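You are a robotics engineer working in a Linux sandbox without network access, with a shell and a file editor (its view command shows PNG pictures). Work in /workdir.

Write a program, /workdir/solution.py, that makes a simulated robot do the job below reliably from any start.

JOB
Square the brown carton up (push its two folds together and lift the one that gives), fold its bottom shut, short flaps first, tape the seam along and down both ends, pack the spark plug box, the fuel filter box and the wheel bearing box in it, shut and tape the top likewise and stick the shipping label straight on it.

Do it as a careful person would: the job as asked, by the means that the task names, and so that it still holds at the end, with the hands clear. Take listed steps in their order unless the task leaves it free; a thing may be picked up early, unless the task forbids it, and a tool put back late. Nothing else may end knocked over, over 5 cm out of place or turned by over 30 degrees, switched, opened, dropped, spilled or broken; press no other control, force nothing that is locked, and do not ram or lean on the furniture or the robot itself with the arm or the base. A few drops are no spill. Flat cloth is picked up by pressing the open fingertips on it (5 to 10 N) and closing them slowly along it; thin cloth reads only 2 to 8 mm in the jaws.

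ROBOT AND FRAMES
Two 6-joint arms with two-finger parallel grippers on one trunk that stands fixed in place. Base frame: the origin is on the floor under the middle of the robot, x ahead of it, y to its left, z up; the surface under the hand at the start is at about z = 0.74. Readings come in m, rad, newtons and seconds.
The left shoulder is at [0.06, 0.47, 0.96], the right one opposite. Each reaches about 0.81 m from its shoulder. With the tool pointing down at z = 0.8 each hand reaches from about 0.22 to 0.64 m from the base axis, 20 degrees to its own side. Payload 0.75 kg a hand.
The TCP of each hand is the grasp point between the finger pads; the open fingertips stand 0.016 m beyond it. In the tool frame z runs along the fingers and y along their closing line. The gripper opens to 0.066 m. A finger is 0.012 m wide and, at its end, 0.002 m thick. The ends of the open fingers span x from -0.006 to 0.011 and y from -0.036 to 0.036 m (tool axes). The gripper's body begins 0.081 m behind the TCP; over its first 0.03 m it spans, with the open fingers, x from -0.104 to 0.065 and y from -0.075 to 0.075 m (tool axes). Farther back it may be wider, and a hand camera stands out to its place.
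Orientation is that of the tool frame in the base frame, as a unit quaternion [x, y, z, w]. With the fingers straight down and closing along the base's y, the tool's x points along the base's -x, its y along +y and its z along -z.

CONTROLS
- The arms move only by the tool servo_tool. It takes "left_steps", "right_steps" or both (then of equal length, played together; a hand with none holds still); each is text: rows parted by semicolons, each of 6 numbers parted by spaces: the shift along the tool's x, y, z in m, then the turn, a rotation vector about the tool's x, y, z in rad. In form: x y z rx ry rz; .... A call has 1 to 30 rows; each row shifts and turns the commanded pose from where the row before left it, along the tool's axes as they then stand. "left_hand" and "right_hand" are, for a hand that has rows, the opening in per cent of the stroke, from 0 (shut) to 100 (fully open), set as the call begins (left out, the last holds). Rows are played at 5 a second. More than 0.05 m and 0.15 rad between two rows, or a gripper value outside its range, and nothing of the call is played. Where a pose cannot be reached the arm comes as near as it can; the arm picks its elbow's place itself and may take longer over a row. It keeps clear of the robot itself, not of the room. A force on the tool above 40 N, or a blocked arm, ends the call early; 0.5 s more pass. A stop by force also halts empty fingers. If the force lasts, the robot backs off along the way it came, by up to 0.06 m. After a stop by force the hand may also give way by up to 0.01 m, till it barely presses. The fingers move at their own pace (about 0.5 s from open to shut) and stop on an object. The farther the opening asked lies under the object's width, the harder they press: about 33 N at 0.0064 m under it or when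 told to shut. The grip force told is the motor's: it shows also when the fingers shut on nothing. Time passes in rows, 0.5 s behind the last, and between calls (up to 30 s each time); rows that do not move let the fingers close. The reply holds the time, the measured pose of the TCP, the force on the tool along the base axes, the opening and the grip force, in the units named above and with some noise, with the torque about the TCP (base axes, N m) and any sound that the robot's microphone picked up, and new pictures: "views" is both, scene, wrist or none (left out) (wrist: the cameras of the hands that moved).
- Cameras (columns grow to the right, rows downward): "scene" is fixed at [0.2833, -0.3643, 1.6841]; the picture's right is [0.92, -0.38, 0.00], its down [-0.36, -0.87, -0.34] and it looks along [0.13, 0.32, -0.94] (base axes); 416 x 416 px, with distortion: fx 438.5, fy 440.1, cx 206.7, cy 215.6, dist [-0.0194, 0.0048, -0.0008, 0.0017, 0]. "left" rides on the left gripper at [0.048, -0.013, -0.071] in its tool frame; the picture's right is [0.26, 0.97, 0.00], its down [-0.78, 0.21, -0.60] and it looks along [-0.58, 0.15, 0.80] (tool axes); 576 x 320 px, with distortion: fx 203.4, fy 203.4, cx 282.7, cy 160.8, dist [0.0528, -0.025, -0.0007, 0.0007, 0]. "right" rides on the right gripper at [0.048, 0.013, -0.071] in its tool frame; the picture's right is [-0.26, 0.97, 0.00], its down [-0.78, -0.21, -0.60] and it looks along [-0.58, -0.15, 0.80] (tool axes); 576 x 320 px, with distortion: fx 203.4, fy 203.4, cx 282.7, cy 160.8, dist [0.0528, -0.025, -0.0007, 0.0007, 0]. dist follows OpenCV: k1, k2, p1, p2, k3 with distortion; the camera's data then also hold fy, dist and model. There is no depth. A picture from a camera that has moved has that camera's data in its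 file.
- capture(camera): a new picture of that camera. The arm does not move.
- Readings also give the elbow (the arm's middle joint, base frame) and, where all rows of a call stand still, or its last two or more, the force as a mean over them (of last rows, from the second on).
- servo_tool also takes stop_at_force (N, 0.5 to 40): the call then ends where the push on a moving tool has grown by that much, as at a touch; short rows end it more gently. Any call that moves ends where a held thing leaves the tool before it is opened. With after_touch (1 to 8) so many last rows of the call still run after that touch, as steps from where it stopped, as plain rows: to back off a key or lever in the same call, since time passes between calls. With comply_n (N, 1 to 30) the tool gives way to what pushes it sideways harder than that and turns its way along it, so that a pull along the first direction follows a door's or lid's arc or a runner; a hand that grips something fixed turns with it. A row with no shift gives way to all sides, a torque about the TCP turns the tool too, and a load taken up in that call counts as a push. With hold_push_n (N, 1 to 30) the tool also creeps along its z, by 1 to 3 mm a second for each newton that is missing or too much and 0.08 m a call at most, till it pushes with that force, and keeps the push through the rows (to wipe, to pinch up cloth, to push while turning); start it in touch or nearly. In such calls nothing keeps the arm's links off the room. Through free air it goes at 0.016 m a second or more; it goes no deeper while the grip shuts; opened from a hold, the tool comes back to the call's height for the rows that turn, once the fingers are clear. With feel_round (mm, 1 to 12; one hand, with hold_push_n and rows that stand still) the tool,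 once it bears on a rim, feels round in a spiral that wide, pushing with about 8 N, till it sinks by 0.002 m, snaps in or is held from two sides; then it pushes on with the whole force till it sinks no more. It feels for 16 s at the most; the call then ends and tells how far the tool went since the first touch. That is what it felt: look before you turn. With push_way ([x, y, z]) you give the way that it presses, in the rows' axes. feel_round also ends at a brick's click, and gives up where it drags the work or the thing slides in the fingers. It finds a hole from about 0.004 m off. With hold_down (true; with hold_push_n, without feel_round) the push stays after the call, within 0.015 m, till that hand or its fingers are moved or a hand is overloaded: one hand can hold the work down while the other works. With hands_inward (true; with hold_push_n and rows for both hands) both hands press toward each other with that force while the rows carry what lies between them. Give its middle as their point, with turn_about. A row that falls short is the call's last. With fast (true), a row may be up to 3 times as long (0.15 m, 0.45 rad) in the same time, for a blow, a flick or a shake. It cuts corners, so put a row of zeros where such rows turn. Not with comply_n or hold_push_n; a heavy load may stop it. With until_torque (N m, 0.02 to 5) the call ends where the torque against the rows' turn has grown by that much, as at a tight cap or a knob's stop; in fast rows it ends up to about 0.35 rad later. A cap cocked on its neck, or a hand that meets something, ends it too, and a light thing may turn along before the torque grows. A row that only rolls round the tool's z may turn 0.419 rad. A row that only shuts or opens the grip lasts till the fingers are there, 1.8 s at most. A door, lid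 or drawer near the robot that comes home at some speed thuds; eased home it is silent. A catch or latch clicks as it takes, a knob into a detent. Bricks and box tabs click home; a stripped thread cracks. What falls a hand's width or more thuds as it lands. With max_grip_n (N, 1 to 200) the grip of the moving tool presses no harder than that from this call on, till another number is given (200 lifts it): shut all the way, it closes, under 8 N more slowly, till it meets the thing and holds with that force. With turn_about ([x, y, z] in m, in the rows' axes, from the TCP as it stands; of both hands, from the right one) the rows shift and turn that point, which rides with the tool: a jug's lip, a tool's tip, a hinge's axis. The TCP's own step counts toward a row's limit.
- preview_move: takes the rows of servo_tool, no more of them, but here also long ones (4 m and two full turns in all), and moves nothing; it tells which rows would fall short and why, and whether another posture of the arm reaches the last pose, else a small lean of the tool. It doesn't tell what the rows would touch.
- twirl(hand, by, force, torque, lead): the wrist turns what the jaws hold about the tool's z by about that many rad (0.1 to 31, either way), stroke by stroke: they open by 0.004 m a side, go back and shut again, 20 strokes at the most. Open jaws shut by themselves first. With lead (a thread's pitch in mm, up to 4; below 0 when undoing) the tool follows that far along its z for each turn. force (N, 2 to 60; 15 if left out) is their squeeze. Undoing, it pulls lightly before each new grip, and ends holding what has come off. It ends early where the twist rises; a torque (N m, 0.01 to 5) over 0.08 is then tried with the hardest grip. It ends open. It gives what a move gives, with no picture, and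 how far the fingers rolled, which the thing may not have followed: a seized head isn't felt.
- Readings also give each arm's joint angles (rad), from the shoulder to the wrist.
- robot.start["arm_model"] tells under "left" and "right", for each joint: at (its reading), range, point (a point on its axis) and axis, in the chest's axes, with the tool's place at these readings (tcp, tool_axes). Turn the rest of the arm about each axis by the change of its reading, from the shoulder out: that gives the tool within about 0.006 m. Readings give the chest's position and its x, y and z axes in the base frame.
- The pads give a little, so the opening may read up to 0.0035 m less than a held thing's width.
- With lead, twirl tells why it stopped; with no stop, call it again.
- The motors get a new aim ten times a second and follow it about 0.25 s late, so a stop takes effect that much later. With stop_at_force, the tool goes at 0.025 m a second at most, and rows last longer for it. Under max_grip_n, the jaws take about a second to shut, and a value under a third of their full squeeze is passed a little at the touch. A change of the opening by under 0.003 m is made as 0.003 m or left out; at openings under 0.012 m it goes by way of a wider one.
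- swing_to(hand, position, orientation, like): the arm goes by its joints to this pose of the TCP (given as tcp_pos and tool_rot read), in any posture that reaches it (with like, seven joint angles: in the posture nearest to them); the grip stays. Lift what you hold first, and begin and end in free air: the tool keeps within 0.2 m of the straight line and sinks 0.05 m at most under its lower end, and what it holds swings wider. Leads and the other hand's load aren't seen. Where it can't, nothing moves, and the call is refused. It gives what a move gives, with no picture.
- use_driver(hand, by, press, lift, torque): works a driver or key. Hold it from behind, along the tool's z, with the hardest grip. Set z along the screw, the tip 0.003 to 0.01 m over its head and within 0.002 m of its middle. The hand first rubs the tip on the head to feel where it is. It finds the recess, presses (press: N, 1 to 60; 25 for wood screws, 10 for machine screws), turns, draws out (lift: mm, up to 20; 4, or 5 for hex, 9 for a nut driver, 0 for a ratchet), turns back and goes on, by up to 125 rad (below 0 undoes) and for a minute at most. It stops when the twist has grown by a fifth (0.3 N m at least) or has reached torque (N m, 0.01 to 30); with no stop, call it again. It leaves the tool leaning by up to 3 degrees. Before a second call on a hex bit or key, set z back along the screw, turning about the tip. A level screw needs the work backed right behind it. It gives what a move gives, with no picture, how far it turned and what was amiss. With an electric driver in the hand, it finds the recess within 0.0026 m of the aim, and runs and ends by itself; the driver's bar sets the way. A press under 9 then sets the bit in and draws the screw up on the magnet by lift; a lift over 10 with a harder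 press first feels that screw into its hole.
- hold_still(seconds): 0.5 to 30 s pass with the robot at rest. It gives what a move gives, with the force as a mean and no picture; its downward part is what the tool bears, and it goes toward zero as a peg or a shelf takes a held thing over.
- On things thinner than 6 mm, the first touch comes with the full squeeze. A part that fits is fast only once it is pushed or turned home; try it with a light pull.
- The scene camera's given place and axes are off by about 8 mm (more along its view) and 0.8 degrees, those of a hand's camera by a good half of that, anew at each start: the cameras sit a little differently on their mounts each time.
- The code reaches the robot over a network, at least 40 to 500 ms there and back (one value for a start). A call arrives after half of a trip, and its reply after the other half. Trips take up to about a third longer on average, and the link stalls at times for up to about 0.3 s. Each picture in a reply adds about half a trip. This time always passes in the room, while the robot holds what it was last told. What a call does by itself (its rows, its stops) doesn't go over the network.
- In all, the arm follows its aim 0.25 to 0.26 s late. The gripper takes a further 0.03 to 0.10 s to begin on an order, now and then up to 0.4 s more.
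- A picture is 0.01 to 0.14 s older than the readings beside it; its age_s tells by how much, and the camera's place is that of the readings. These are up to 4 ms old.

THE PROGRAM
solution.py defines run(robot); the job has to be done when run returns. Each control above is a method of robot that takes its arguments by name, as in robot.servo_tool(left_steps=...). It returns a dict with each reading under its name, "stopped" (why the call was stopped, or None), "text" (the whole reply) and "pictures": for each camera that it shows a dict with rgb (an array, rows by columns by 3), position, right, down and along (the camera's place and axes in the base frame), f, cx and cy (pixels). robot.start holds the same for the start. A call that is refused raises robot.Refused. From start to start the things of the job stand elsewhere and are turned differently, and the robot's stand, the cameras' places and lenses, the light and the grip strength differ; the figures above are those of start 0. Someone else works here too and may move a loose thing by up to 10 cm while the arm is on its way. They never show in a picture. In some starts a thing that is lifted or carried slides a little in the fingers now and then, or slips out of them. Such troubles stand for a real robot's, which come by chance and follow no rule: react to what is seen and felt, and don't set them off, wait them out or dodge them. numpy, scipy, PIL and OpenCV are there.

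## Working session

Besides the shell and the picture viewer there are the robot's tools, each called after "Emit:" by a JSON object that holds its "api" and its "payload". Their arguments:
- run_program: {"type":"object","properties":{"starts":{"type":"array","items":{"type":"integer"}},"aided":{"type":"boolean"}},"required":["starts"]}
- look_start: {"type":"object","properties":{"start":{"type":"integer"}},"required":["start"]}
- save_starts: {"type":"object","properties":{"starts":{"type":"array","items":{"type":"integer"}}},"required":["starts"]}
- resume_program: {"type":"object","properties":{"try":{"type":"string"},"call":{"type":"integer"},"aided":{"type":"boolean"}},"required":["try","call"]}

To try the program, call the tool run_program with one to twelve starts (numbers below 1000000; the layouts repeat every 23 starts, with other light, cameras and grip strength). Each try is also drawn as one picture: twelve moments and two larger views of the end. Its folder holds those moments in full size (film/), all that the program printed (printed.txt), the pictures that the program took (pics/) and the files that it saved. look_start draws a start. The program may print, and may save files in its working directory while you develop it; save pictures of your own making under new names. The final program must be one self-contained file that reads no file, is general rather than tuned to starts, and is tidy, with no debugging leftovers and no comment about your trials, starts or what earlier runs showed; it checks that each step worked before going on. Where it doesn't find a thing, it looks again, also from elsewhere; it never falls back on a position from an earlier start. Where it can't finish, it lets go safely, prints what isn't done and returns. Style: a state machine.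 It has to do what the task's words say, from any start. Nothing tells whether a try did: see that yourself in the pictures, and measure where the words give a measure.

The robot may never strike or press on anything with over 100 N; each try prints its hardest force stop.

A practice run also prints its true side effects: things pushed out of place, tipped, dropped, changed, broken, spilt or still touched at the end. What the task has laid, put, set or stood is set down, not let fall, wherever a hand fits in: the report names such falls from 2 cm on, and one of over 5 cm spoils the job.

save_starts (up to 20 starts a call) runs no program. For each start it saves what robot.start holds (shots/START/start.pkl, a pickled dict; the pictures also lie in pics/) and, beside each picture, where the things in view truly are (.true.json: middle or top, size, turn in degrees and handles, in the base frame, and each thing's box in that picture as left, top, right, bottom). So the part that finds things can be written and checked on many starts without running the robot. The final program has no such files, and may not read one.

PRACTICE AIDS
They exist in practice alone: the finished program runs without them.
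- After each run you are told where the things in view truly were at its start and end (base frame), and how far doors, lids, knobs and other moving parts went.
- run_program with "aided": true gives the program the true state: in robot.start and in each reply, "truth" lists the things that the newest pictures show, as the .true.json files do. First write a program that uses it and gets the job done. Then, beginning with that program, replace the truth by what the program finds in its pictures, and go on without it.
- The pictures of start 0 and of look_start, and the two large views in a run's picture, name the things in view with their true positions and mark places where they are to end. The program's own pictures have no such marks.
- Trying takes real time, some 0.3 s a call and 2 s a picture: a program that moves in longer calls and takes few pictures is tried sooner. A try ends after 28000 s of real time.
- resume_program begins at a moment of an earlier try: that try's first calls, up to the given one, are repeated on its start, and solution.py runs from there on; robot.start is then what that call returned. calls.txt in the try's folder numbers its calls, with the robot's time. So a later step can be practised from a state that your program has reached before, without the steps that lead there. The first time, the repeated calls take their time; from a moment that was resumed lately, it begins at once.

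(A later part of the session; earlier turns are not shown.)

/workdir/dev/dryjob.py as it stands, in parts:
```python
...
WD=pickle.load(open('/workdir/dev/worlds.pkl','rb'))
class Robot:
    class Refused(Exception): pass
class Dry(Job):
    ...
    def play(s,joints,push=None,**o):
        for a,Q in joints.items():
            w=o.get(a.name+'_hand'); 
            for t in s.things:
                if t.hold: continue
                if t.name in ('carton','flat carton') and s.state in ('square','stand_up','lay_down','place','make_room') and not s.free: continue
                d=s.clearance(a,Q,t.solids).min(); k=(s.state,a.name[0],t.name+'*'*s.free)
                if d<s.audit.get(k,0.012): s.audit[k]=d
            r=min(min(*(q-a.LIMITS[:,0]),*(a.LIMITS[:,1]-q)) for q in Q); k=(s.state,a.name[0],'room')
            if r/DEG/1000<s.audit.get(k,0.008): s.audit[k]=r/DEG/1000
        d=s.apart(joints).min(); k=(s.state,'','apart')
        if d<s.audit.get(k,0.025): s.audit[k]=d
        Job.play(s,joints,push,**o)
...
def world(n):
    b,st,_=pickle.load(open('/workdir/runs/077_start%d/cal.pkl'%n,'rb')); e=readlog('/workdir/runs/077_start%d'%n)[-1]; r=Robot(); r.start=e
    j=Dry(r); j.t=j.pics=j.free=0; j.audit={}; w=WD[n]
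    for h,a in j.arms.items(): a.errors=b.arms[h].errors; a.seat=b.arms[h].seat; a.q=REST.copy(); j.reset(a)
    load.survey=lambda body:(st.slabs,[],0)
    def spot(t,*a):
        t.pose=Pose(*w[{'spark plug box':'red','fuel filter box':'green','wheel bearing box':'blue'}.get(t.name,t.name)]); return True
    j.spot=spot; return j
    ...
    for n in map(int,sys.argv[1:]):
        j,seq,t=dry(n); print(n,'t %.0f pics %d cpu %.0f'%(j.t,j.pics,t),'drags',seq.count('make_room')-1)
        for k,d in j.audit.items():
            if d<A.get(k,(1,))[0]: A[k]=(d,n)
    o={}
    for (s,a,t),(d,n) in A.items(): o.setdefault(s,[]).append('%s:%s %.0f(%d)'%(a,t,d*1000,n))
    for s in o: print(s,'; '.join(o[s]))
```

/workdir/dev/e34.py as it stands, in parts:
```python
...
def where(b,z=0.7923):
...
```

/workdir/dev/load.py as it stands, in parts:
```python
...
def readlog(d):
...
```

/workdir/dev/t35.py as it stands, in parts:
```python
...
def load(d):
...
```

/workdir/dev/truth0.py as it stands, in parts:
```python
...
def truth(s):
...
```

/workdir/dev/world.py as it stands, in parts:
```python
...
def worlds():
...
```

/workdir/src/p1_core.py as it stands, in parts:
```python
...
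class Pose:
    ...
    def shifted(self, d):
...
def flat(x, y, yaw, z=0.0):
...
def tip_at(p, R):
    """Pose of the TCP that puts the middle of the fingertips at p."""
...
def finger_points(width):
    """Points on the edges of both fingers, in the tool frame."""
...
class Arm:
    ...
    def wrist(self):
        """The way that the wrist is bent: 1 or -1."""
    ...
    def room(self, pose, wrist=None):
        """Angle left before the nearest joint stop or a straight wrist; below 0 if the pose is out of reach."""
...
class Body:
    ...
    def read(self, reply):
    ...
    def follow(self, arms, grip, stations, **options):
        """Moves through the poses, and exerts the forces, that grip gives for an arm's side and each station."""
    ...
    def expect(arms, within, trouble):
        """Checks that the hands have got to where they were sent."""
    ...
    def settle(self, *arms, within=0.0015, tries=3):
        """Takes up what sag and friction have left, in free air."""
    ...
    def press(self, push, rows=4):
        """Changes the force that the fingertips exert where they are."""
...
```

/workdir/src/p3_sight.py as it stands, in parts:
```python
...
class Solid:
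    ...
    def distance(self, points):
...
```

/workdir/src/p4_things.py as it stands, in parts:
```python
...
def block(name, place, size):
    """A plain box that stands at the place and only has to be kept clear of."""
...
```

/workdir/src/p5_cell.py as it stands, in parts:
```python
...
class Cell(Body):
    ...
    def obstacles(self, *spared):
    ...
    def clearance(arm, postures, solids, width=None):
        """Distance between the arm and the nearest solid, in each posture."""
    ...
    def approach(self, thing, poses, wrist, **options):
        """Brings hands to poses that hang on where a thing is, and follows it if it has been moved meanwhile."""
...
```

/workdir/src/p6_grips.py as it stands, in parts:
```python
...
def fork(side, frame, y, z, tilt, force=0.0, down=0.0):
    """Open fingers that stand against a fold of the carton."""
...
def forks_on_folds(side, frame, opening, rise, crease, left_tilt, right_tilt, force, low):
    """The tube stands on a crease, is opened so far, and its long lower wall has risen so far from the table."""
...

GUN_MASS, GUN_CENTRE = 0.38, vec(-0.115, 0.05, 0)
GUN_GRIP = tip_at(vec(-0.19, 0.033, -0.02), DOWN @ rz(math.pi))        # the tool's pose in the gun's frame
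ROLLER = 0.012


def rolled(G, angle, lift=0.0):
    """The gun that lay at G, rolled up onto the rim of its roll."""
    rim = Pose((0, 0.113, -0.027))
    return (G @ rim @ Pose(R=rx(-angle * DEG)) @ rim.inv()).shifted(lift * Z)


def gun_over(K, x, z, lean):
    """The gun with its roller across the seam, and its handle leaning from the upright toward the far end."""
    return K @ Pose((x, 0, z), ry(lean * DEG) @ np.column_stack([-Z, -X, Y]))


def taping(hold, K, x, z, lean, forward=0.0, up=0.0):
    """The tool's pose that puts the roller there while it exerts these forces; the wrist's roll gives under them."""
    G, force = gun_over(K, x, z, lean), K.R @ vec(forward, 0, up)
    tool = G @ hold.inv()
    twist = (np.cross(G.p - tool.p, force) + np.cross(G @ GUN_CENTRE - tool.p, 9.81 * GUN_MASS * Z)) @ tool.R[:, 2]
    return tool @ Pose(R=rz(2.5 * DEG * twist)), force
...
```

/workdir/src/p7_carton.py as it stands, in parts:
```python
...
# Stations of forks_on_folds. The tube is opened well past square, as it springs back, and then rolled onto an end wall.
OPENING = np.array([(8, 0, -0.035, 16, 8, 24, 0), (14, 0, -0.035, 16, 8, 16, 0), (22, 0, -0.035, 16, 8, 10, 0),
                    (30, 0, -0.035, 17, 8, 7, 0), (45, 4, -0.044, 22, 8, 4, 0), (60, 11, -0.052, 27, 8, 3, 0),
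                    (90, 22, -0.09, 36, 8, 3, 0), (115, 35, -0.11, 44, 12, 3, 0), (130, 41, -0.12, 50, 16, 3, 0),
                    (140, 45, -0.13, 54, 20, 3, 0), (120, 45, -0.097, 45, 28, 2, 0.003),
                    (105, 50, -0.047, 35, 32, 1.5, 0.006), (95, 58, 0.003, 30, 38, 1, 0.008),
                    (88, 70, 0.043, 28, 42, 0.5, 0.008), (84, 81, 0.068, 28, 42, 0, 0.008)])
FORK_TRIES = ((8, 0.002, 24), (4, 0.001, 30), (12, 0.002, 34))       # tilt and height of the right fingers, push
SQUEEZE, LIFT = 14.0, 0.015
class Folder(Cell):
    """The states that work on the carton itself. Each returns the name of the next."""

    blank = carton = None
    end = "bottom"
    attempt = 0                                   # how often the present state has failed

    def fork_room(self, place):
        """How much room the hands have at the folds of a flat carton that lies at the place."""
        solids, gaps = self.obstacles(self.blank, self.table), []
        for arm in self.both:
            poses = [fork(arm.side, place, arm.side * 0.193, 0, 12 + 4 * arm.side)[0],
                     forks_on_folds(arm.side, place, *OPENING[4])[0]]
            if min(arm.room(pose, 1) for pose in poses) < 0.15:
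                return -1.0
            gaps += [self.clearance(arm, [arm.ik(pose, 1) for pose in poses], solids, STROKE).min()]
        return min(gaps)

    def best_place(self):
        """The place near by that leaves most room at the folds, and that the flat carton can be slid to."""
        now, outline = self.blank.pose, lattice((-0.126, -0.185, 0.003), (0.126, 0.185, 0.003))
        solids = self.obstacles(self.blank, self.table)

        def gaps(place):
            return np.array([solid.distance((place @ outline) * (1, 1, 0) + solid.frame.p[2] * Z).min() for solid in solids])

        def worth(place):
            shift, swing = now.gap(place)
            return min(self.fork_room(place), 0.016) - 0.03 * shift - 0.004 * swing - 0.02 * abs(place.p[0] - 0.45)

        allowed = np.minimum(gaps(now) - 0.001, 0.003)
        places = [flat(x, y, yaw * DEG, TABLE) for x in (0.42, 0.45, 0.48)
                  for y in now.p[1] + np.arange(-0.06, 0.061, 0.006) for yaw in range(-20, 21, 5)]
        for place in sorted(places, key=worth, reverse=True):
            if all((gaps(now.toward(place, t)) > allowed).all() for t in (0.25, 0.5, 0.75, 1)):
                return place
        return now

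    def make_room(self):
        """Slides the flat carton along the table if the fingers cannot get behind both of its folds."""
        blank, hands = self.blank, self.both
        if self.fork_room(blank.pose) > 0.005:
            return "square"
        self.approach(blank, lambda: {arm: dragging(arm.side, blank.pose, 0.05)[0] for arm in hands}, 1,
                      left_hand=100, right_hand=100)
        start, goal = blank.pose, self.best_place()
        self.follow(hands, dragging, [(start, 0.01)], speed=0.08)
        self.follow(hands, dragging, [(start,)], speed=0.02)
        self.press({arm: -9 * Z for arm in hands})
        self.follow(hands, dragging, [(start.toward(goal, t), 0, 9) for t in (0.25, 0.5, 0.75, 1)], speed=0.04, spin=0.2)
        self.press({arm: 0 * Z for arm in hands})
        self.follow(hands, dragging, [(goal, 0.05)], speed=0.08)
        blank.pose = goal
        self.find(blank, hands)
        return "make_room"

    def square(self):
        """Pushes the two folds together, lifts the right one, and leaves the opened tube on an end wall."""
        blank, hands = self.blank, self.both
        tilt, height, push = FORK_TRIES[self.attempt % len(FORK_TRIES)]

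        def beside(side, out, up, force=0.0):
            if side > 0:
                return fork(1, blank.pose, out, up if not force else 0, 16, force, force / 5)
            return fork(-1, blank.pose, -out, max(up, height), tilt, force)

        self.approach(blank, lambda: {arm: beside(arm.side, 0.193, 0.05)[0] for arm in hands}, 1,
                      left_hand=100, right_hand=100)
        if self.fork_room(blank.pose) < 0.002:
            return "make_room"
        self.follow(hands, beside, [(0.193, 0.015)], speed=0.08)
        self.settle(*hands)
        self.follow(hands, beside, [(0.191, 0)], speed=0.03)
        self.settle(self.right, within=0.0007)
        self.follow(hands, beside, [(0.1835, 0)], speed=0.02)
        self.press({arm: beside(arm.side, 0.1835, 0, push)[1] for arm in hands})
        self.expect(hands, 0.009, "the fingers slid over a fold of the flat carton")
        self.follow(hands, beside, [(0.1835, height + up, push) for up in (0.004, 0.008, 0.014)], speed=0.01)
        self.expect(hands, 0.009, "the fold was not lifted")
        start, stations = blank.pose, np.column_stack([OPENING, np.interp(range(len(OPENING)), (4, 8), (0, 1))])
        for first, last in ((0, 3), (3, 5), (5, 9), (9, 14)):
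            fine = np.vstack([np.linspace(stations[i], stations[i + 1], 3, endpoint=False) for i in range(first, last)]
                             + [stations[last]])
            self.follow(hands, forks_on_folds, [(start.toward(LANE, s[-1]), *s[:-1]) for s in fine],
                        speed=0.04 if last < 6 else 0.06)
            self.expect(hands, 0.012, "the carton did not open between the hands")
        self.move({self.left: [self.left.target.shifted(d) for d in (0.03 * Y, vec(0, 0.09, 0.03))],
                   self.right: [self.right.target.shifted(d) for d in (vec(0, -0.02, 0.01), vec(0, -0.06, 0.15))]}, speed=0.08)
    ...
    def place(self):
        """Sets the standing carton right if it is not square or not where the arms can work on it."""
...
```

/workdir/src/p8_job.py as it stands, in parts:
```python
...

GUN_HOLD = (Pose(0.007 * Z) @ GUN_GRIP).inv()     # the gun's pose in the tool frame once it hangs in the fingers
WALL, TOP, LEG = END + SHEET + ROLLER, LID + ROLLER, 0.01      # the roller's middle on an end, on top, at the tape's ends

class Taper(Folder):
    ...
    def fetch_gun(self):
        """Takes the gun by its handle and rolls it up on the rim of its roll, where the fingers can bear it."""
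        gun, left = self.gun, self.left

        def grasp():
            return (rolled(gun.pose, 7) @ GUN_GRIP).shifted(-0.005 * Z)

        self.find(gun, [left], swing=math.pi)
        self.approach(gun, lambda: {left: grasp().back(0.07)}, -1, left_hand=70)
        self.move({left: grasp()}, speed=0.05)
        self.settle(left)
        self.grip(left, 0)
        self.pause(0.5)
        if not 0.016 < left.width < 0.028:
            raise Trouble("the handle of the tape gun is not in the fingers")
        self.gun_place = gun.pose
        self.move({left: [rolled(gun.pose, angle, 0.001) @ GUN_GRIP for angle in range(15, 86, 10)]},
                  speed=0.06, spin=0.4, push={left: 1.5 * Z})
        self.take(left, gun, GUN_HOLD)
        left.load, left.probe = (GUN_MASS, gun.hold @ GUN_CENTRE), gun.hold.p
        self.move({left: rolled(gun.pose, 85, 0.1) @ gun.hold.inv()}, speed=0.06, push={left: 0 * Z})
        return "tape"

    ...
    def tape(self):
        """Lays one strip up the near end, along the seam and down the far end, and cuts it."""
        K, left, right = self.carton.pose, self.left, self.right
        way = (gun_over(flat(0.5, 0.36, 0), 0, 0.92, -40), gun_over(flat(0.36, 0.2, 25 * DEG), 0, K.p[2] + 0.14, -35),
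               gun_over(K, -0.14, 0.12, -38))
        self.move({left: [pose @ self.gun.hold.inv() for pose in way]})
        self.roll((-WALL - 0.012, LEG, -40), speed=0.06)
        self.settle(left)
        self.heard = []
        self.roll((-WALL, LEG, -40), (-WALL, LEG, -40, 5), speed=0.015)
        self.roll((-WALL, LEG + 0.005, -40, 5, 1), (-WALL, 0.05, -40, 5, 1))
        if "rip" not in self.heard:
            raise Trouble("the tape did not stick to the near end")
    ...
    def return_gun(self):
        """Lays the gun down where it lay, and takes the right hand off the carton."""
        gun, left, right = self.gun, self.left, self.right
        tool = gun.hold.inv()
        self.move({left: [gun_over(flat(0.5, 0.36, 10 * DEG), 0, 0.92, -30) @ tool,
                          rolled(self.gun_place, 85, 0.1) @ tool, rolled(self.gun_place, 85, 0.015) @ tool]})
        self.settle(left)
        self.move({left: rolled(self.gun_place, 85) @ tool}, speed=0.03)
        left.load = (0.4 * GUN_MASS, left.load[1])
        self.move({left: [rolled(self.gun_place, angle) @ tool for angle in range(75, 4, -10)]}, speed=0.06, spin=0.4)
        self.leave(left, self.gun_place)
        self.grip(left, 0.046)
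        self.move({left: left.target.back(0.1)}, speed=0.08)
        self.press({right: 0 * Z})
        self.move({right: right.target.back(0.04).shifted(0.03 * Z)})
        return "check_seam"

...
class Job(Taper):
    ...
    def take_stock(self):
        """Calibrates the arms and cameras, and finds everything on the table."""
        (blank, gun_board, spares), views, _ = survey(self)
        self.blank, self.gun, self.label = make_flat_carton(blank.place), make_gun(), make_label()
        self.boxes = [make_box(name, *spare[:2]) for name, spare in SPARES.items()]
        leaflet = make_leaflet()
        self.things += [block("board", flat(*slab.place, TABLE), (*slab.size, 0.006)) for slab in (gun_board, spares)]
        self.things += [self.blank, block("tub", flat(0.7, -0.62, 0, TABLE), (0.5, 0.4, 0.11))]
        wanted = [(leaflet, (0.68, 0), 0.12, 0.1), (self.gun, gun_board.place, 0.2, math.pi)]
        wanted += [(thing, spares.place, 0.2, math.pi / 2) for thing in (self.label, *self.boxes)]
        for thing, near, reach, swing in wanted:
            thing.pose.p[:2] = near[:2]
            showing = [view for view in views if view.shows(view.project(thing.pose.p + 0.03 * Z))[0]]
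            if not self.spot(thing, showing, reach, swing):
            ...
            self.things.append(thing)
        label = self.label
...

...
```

```bash
cd /workdir && cat > dev/t42.py <<'E'
from dryjob import *
def parts(j,place):
    o=''
    for arm in j.both:
        poses=[fork(arm.side, place, arm.side * 0.193, 0, 12 + 4 * arm.side)[0],forks_on_folds(arm.side, place, *OPENING[4])[0]]
        o+=' room %s'%[round(arm.room(p,1)/DEG) for p in poses]
        if min(arm.room(p,1) for p in poses)>0:
            d,n=min((j.clearance(arm,[arm.ik(p,1) for p in poses],t.solids,STROKE).min(),t.name) for t in j.things if t not in (j.blank,j.table)); o+=' %s %.0f'%(n[:6],d*1000)
    return '(%.3f %.3f %.0f)'%(*place.p[:2],place.yaw/DEG)+o
for n in WD:
    j=world(n); j.state='take_stock'; j.take_stock(); t=time.time(); p=j.best_place(); print(n,parts(j,j.blank.pose),'->',parts(j,p),'%.1fs'%(time.time()-t))
E
cd dev; python3 t42.py
```

```text
0 (0.469 0.013 8) room [26, 25] tape g 12 room [22, 28] board 0 -> (0.450 0.031 0) room [30, 30] board 5 room [27, 33] board 8 2.7s
10 (0.457 0.004 16) room [19, 17] tape g 12 room [20, 27] board 10 -> (0.480 0.004 20) room [19, 16] tape g 14 room [13, 19] board 13 2.7s
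15 (0.485 0.001 1) room [28, 29] tape g 16 room [26, 32] wheel  -11 -> (0.450 0.031 0) room [34, 35] board -0 room [28, 35] board 0 2.7s
18 (0.391 0.031 -12) room [35, 35] tape g 11 room [27, 45] board -0 -> (0.420 0.043 0) room [29, 29] board 6 room [31, 37] board 8 2.7s
2 (0.462 0.042 -2) room [32, 33] board 3 room [27, 33] board 6 -> (0.450 0.042 0) room [33, 34] board 3 room [28, 34] board 6 1.6s
4 (0.439 0.022 22) room [19, 16] tape g 14 room [17, 24] board 23 -> (0.450 0.016 20) room [22, 19] tape g 17 room [18, 24] board 17 1.7s
6 (0.452 0.023 -17) room [23, 23] tape g 33 room [31, 42] board -2 -> (0.420 0.053 -20) room [27, 28] tape g 14 room [29, 43] board 13 1.5s
7 (0.473 0.031 7) room [27, 27] board 3 room [21, 26] feeder -7 -> (0.450 0.037 5) room [26, 25] board 1 room [25, 30] board 0 1.4s
8 (0.440 0.007 -7) room [30, 31] tape g 7 room [33, 42] board -2 -> (0.480 0.007 20) room [20, 17] board 31 room [13, 19] board 23 1.5s
9 (0.475 0.015 -6) room [26, 27] tape g 20 room [30, 36] board -2 -> (0.420 0.057 15) room [16, 15] tape g 13 room [22, 28] board 13 1.5s
```

```bash
cd /workdir && python3 - <<'E'
s=open('src/p7_carton.py').read()
a=s.index('    def fork_room'); b=s.index('    def best_place')
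s=s[:a]+'''    def fork_room(self, place):
        """How much room the hands have at the folds of a flat carton that lies at the place."""
        gaps = []
        for arm, tilt, spared in ((self.left, 16, None), (self.right, FORK_TRIES[0][0], self.spares_board)):
            poses = [fork(arm.side, place, arm.side * 0.19, 0, tilt)[0], forks_on_folds(arm.side, place, *OPENING[4])[0]]
            if min(arm.room(pose, 1) for pose in poses) < 0.15:
                return -1.0
            solids = self.obstacles(self.blank, self.table, spared)
            gaps += [self.clearance(arm, [arm.ik(pose, 1) for pose in poses], solids, STROKE).min()]
        return min(gaps)

'''+s[b:]
s=s.replace("if self.fork_room(blank.pose) > 0.005:","if self.fork_room(blank.pose) > 0.003:")
s=s.replace("if self.fork_room(blank.pose) < 0.002:","if self.fork_room(blank.pose) < 0:")
s=s.replace("min(self.fork_room(place), 0.016)","min(self.fork_room(place), 0.012)")
s=s.replace("FORK_TRIES = ((8, 0.002, 24), (4, 0.001, 30), (12, 0.002, 34))       # tilt and height of the right fingers, push","FORK_TRIES = ((-4, 24), (4, 30), (-10, 34))       # tilt of the right fingers, and push")
s=s.replace("(8, 0, -0.035, 16, 8, 24, 0), (14, 0, -0.035, 16, 8, 16, 0), (22, 0, -0.035, 16, 8, 10, 0)","(8, 0, -0.035, 16, -2, 24, 0), (14, 0, -0.035, 16, 0, 16, 0), (22, 0, -0.035, 16, 3, 10, 0)").replace("(30, 0, -0.035, 17, 8, 7, 0)","(30, 0, -0.035, 17, 6, 7, 0)")
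a=s.index('        tilt, height, push = FORK'); b=s.index('        start, stations = blank.pose')
s=s[:a]+'''        tilt, push = FORK_TRIES[self.attempt % len(FORK_TRIES)]

        def beside(side, out, left_up, right_up, force=0.0):
            if side > 0:
                return fork(1, blank.pose, out, left_up, 16, force, force / 5)
            return fork(-1, blank.pose, -out, right_up, tilt, force)

        self.approach(blank, lambda: {arm: beside(arm.side, 0.193, 0.05, 0.05)[0] for arm in hands}, 1,
                      left_hand=100, right_hand=100)
        if self.fork_room(blank.pose) < 0:
            return "make_room"
        tips = beside(-1, 0.191, 0, 0.002)[0] @ finger_points(STROKE)
        low = 0.002 if self.spares_board.solids[0].distance(tips).min() > 0.002 else 0.007
        self.follow(hands, beside, [(0.193, 0.016, 0.016)], speed=0.08)
        self.settle(*hands)
        self.follow(hands, beside, [(0.19, 0, low)], speed=0.03)
        self.settle(self.right, within=0.0007)
        self.follow(hands, beside, [(0.1835, 0, low)], speed=0.02)
        self.press({arm: beside(arm.side, 0.1835, 0, low, push)[1] for arm in hands})
        self.expect(hands, 0.009, "the fingers slid over a fold of the flat carton")
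        self.follow(hands, beside, [(0.1835, 0, 0.016, push)], speed=0.01)
        self.expect(hands, 0.009, "the fold was not lifted")
'''+s[b:]
s=s.replace("    blank = carton = None\n","    blank = carton = spares_board = None\n")
open('src/p7_carton.py','w').write(s)
s=open('src/p8_job.py').read()
s=s.replace('''        self.things += [block("board", flat(*slab.place, TABLE), (*slab.size, 0.006)) for slab in (gun_board, spares)]
''','''        boards = [block("board", flat(*slab.place, TABLE), (*slab.size, 0.006)) for slab in (gun_board, spares)]
        self.spares_board = boards[1]
''').replace('self.things += [self.blank, block("tub"','self.things += [*boards, self.blank, block("tub"')
open('src/p8_job.py','w').write(s)
E
python3 dev/dryjob.py 0 2 4 6 7 8 9 10 15 18
```

```text
0 TROUBLE return_gun bottom the left arm cannot follow a path near [0.451 0.313 0.813] r/src/p8_job.py", line 86, in return_gun
0 t 249 pics 33 cpu 5 drags 0
2 TROUBLE return_gun bottom the left arm cannot follow a path near [0.506 0.32  0.785] r/src/p8_job.py", line 83, in return_gun
2 t 241 pics 33 cpu 5 drags 0
4 t 695 pics 91 cpu 16 drags 0
6 t 681 pics 90 cpu 13 drags 0
7 TROUBLE tape bottom the left arm cannot follow a path near [0.353 0.363 1.044] workdir/src/p8_job.py", line 47, in tape
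7 t 161 pics 33 cpu 4 drags 0
8 TROUBLE fetch_label top the right arm cannot follow a path near [ 0.361 -0.298  0.891] src/p8_job.py", line 196, in fetch_label
8 t 610 pics 88 cpu 13 drags 0
9 TROUBLE fetch_gun bottom the left arm cannot follow a path near [0.489 0.434 0.842] ir/src/p8_job.py", line 34, in fetch_gun
9 t 157 pics 33 cpu 3 drags 0
10 TROUBLE tape bottom the left arm cannot follow a path near [0.353 0.363 1.044] workdir/src/p8_job.py", line 47, in tape
10 t 162 pics 33 cpu 3 drags 0
15 t 699 pics 96 cpu 14 drags 1
18 TROUBLE return_gun bottom the left arm cannot follow a path near [0.458 0.327 0.785] r/src/p8_job.py", line 83, in return_gun
18 t 241 pics 33 cpu 4 drags 0
square r:board 1(9); l:table -0(8); r:table 2(2); l:board 4(2); l:tape gun 10(2); r:wheel bearing box 11(9)
splay :apart 10(0); l:carton -1(8); r:carton -2(9)
fold_short l:carton -2(2); r:carton -2(7); :apart 15(4)
fold_long l:carton -2(4); r:carton -2(7); :apart 16(15)
fetch_gun l:room 0(9); l:board 11(6); l:tape gun -7(6)
tape l:room 0(0); l:carton -2(15); :apart 22(0); r:carton -0(2)
return_gun l:room 0(0); l:table 11(6); l:board 5(6); l:tape gun -3(4); r:carton 0(4)
check_seam l:room 3(4)
stand_up r:label -0(15); r:feeder -6(15); l:stand 12(6); r:carton* 2(15)
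pack r:spark plug box -0(6); r:board 10(15); r:carton -2(6); r:table 9(8); r:fuel filter box -0(8); r:wheel bearing box -0(6); r:carton* -2(15)
fetch_label r:label 1(15); r:shoulder -6(4)
stick_label r:shoulder 3(4); r:carton 2(15); l:carton 0(4); :apart -11(6)
finish :apart 0(6)
make_room l:table 7(15); r:table 7(15)
```

```bash
cd /workdir && cat > dev/t43.py <<'E'
from load import *
from truth0 import truth
LA,RA=Arm('left'),Arm('right'); H=GUN_HOLD.inv()
def J(a,p,w):
    q=a.ik(p,w); return 'None' if q is None else '%s%d'%((q/DEG).round().astype(int).tolist(),round(a.room(p,w)/DEG))
WD=pickle.load(open('/workdir/dev/worlds.pkl','rb'))
GUNS={}
for s in range(21):
    T=truth(s); g=T.get('red tape gun')
    if g: GUNS[s]=flat(*g['centre'][:2],g['yaw']*DEG,0.775)@Pose((0.141,-0.05,0))
    elif s in WD: GUNS[s]=Pose(*WD[s]['tape gun'])
if __name__=='__main__':
  for s,G in sorted(GUNS.items(),key=lambda k:k[1].p[0]):
    print(s,G.p[:2].round(3),round(G.yaw/DEG),*[J(LA,p,-1) for p in (rolled(G,7)@GUN_GRIP,rolled(G,45)@GUN_GRIP,rolled(G,85)@GUN_GRIP,rolled(G,85,0.1)@H)])
  for p in (gun_over(flat(0.5, 0.36, 0), 0, 0.92, -40),gun_over(flat(0.5, 0.36, 10*DEG), 0, 0.92, -30),gun_over(flat(0.36, 0.2, 25 * DEG), 0, 0.93, -35),gun_over(flat(0.36, 0.2, 25 * DEG), 0, 1.0, -35)): print(J(LA,p@H,-1))
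E
cd dev; python3 t43.py
```

```text
4 [0.55  0.288] 2 [23, 19, 126, -168, -32, 15]7 [-5, 18, 133, -118, -53, -53]45 [-26, 43, 123, -114, -91, -77]14 [-27, 24, 127, -114, -97, -64]7
8 [0.599 0.272] -4 [19, 25, 115, -169, -39, 7]6 [-5, 26, 117, -126, -60, -47]44 [-21, 48, 105, -115, -96, -66]8 [-22, 33, 108, -114, -102, -55]3
6 [0.63  0.337] 5 [13, 26, 112, -170, -40, 10]5 [-10, 27, 117, -124, -58, -45]43 [-27, 48, 106, -112, -95, -66]10 [-28, 32, 109, -111, -100, -54]5
10 [0.633 0.26 ] 1 [22, 30, 106, -170, -42, 16]5 [0, 28, 114, -121, -56, -41]42 [-17, 48, 106, -107, -92, -65]12 [-18, 32, 109, -106, -96, -53]8
0 [0.642 0.275] 0 [19, 30, 105, -170, -43, 12]5 [-3, 29, 110, -124, -59, -41]41 [-19, 50, 101, -109, -95, -62]10 [-20, 34, 104, -108, -99, -51]6
18 [0.65  0.299] 2 [17, 30, 105, -170, -43, 12]5 [-5, 30, 110, -124, -59, -41]40 [-21, 50, 101, -109, -95, -62]10 [-22, 34, 104, -108, -99, -51]6
9 [0.667 0.281] -7 [14, 33, 98, -171, -48, 1]4 [-6, 37, 96, -132, -69, -40]33 [-19, 58, 81, -113, -103, -52]2 [-20, 44, 84, -111, -108, -43]-3
5 [0.679 0.277] 3 [18, 35, 95, -171, -48, 16]4 [-2, 33, 104, -124, -58, -36]37 [-17, 51, 97, -104, -93, -59]12 [-18, 37, 100, -104, -96, -48]8
15 [0.685 0.322] 13 [17, 34, 96, -172, -46, 24]3 [-3, 29, 110, -117, -52, -36]41 [-19, 47, 107, -98, -88, -65]17 [-20, 31, 111, -99, -91, -53]14
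2 [0.693 0.291] 1 [15, 36, 93, -171, -49, 11]4 [-4, 36, 98, -127, -63, -36]34 [-18, 55, 88, -107, -96, -54]8 [-19, 41, 92, -106, -100, -44]5
7 [0.731 0.268] 0 [16, 43, 79, -172, -56, 12]3 [-1, 42, 86, -129, -65, -29]28 [-15, 59, 77, -104, -97, -47]8 [-15, 46, 80, -103, -99, -38]6
[-18, 6, 128, -102, -103, 5]2
[-14, 0, 130, -92, -93, 20]12
[58, -22, 153, -11, -41, -26]25
[58, -32, 143, -20, -22, -17]16
```

```bash
cd /workdir && python3 - <<'E'
s=open('src/p6_grips.py').read()
a=s.index('GUN_MASS, GUN_CENTRE'); b=s.index('def gun_over')
s=s[:a]+'''GUN_MASS, GUN_CENTRE = 0.38, vec(-0.115, 0.05, 0)
GUN_GRIP = tip_at(vec(-0.19, 0.033, -0.014), DOWN @ rz(math.pi))       # the tool's pose in the gun's frame
ROLLER = 0.012


def about(point, R):
    return Pose(point - R @ point, R)


def grasping(G):
    """Fingers round the handle of the gun that lies at G, a little rolled to keep the forearm off its stop."""
    return (G @ about(vec(0, 0.033, 0), rx(-10 * DEG)) @ GUN_GRIP).shifted(-0.001 * Z)


def rolled(G, angle, lift=0.0):
    """The gun that lay at G, rolled up onto the rim of its roll, and turned there to spare the wrist."""
    rim, swing = vec(-0.106, 0.113, -0.027), max(0.0, 14 * DEG - G.yaw) * np.clip((angle - 30) / 55, 0, 1)
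    return (G @ about(rim, rz(swing) @ rx(-angle * DEG))).shifted(lift * Z)


'''+s[b:]
open('src/p6_grips.py','w').write(s)
s=open('src/p8_job.py').read()
s=s.replace('''GUN_HOLD = (Pose(0.007 * Z) @ GUN_GRIP).inv()     # the gun's pose in the tool frame once it hangs in the fingers
''','''GUN_VIA = gun_over(flat(0.52, 0.34, 20 * DEG), 0, 0.92, -35)   # where the gun hangs between its board and the carton
''')
s=s.replace('''
        def grasp():
            return (rolled(gun.pose, 7) @ GUN_GRIP).shifted(-0.005 * Z)

''','').replace("grasp().back","grasping(gun.pose).back").replace("{left: grasp()}","{left: grasping(gun.pose)}").replace("gun, GUN_HOLD)","gun, GUN_GRIP.inv())")
s=s.replace('''way = (gun_over(flat(0.5, 0.36, 0), 0, 0.92, -40), gun_over(flat(0.36, 0.2, 25 * DEG), 0, K.p[2] + 0.14, -35),
               gun_over(K, -0.14, 0.12, -38))''','''way = (GUN_VIA, gun_over(flat(0.36, 0.2, 25 * DEG), 0, K.p[2] + 0.14, -35), gun_over(K, -0.14, 0.12, -38))''')
s=s.replace('''[gun_over(flat(0.5, 0.36, 10 * DEG), 0, 0.92, -30) @ tool,
                          rolled(self.gun_place, 85, 0.1) @ tool, rolled(self.gun_place, 85, 0.015) @ tool]''','''[pose @ tool for pose in (GUN_VIA, rolled(self.gun_place, 85, 0.1), rolled(self.gun_place, 85, 0.015))]''')
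s=s.replace('''[rolled(self.gun_place, angle) @ tool for angle in range(75, 4, -10)]}, speed=0.06, spin=0.4)''','''[rolled(self.gun_place, angle) @ tool for angle in (75, 60, 45, 30, 20, 10)]}, speed=0.06, spin=0.4)''')
open('src/p8_job.py','w').write(s)
s=open('dev/dryjob.py').read()
s=s.replace("d=s.clearance(a,Q,t.solids).min(); k=(s.state,a.name[0],t.name+'*'*s.free)\n                if d<s.audit.get(k,0.012): s.audit[k]=d","D=s.clearance(a,Q,t.solids); d=D.min(); k=(s.state+s.end[0],a.name[0],t.name+'*'*s.free)\n                if d<s.audit.get(k,0.012): s.audit[k]=d; s.where[k]=(Q[D.argmin()].copy(),a.width,line())")
s=s.replace("k=(s.state,a.name[0],'room')","k=(s.state+s.end[0],a.name[0],'room')").replace("k=(s.state,'','apart')\n        if d<s.audit.get(k,0.025): s.audit[k]=d","k=(s.state+s.end[0],'','apart')\n        if d<s.audit.get(k,0.02): s.audit[k]=d; s.where[k]=(0,0,line())")
s=s.replace("j.audit={};","j.audit={}; j.where={};").replace("class Robot:","def line(): return [f.lineno for f in traceback.extract_stack() if 'p7' in f.filename or 'p8' in f.filename or 'p9' in f.filename][0]\nclass Robot:")
s=s.replace("A[k]=(d,n)","A[k]=(d,'%d%s'%(n,'@%d'%j.where[k][2] if k in j.where else ''))").replace("%.0f(%d)'%(a,t,d*1000,n)","%.0f(%s)'%(a,t[:7],d*1000,n)").replace("print(n,'t %.0f pics %d cpu %.0f'%(j.t,j.pics,t),'drags',seq.count('make_room')-1)","print('%d: t%.0f p%d d%d'%(n,j.t,j.pics,seq.count('make_room')-1),end='; ')")
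open('dev/dryjob.py','w').write(s)
E
python3 dev/dryjob.py 0 2 4 6 7 8 9 10 15 18; python3 - <<'E'
import sys; sys.path.insert(0,'/workdir/dev')
from truth0 import *
o=[]
for s in range(21):
    T=truth(s); t=T.get('shipping label'); b=T.get('spares board')
    if t: o.append('%d(%.3f %.3f %.0f|%s)'%(s,*t['centre'][:2],t['yaw']+90,b and round(b['yaw']+90)))
print(*o)
E
```

```text
0: t690 p91 d0; 2: t687 p90 d0; 4: t692 p91 d0; 6: t679 p90 d0; 7: t677 p90 d0; 8 TROUBLE fetch_label top the right arm cannot follow a path near [ 0.361 -0.298  0.891] src/p8_job.py", line 190, in fetch_label
8: t608 p88 d0; 9: t686 p91 d0; 10: t689 p91 d0; 15: t697 p96 d1; 18: t683 p91 d0; squareb r:board 1(9@97); l:table -0(8@106); r:table 2(2@97); l:board 4(2@95); l:tape gu 10(2@106); r:wheel b 11(9@95)
splayb :apart 10(0@194); l:carton -1(7@196); r:carton -2(9@196)
fold_shortb l:carton -2(2@214); r:carton -2(7@214); :apart 15(4@214)
fold_longb l:carton -2(6@232); r:carton -2(7@232); :apart 16(15@236)
fetch_gunb l:room 4(2); l:board 10(8@19); l:tape gu -6(9@26)
tapeb l:carton -2(10@62); r:carton -0(2@55)
return_gunb l:board 8(8@77); l:room 3(18); l:tape gu -5(0@79); r:carton -0(2@81)
check_seamb l:room 4(18)
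stand_upt r:label -0(2@154); r:feeder -6(7@154); l:stand 12(9@154); r:carton* 2(15@156); r:feeder* 2(7@156); l:room 8(18)
splayt :apart 11(4@194); l:carton -1(18@196); r:carton -1(0@196)
packt r:spark p -0(9@175); r:board 10(2@165); r:carton -2(6@158); r:table 9(7@173); r:fuel fi -0(9@175); r:carton* -2(15@155); r:wheel b -0(0@175); r:tub 2(10@165); r:tub* 7(10@169); r:label 12(18@158)
fold_shortt l:carton -2(2@214); r:carton -2(6@214); :apart 15(0@214)
fold_longt l:carton -2(2@232); r:carton -2(18@232); :apart 19(4@236)
fetch_gunt l:room 4(2); l:board 10(8@19); l:tape gu -6(9@26)
tapet l:carton -2(7@62); r:carton -0(2@55); l:board 11(7@43)
return_gunt l:board 8(8@77); l:room 3(18); l:tape gu -5(0@79); r:carton -0(2@81)
check_seamt l:room 4(18)
fetch_labelt r:label 1(15@190); r:shoulde -6(4@190)
stick_labelt r:carton 2(9@212); l:carton 0(2@218); :apart -11(0@223); r:shoulde 3(4@202)
finisht :apart 0(6@227)
make_roomb l:table 7(15@70); r:table 7(15@70)
lay_downb r:feeder 11(18@171)
0(0.541 -0.316 1|1) 1(0.488 -0.343 -1|-1) 2(0.571 -0.303 -1|-1) 3(0.495 -0.361 -5|-5) 4(0.503 -0.338 2|2) 5(0.544 -0.312 2|2) 6(0.569 -0.292 1|1) 7(0.544 -0.292 2|2) 8(0.372 -0.451 -86|-86) 9(0.543 -0.296 2|2) 10(0.570 -0.359 -2|-2) 11(0.509 -0.282 4|4) 12(0.491 -0.299 2|2) 13(0.555 -0.304 -2|-2) 14(0.551 -0.316 -2|-2) 15(0.566 -0.291 4|4) 16(0.566 -0.291 0|0) 17(0.562 -0.306 2|2) 18(0.499 -0.302 2|2) 19(0.510 -0.304 -1|None) 20(0.560 -0.315 0|0)
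```

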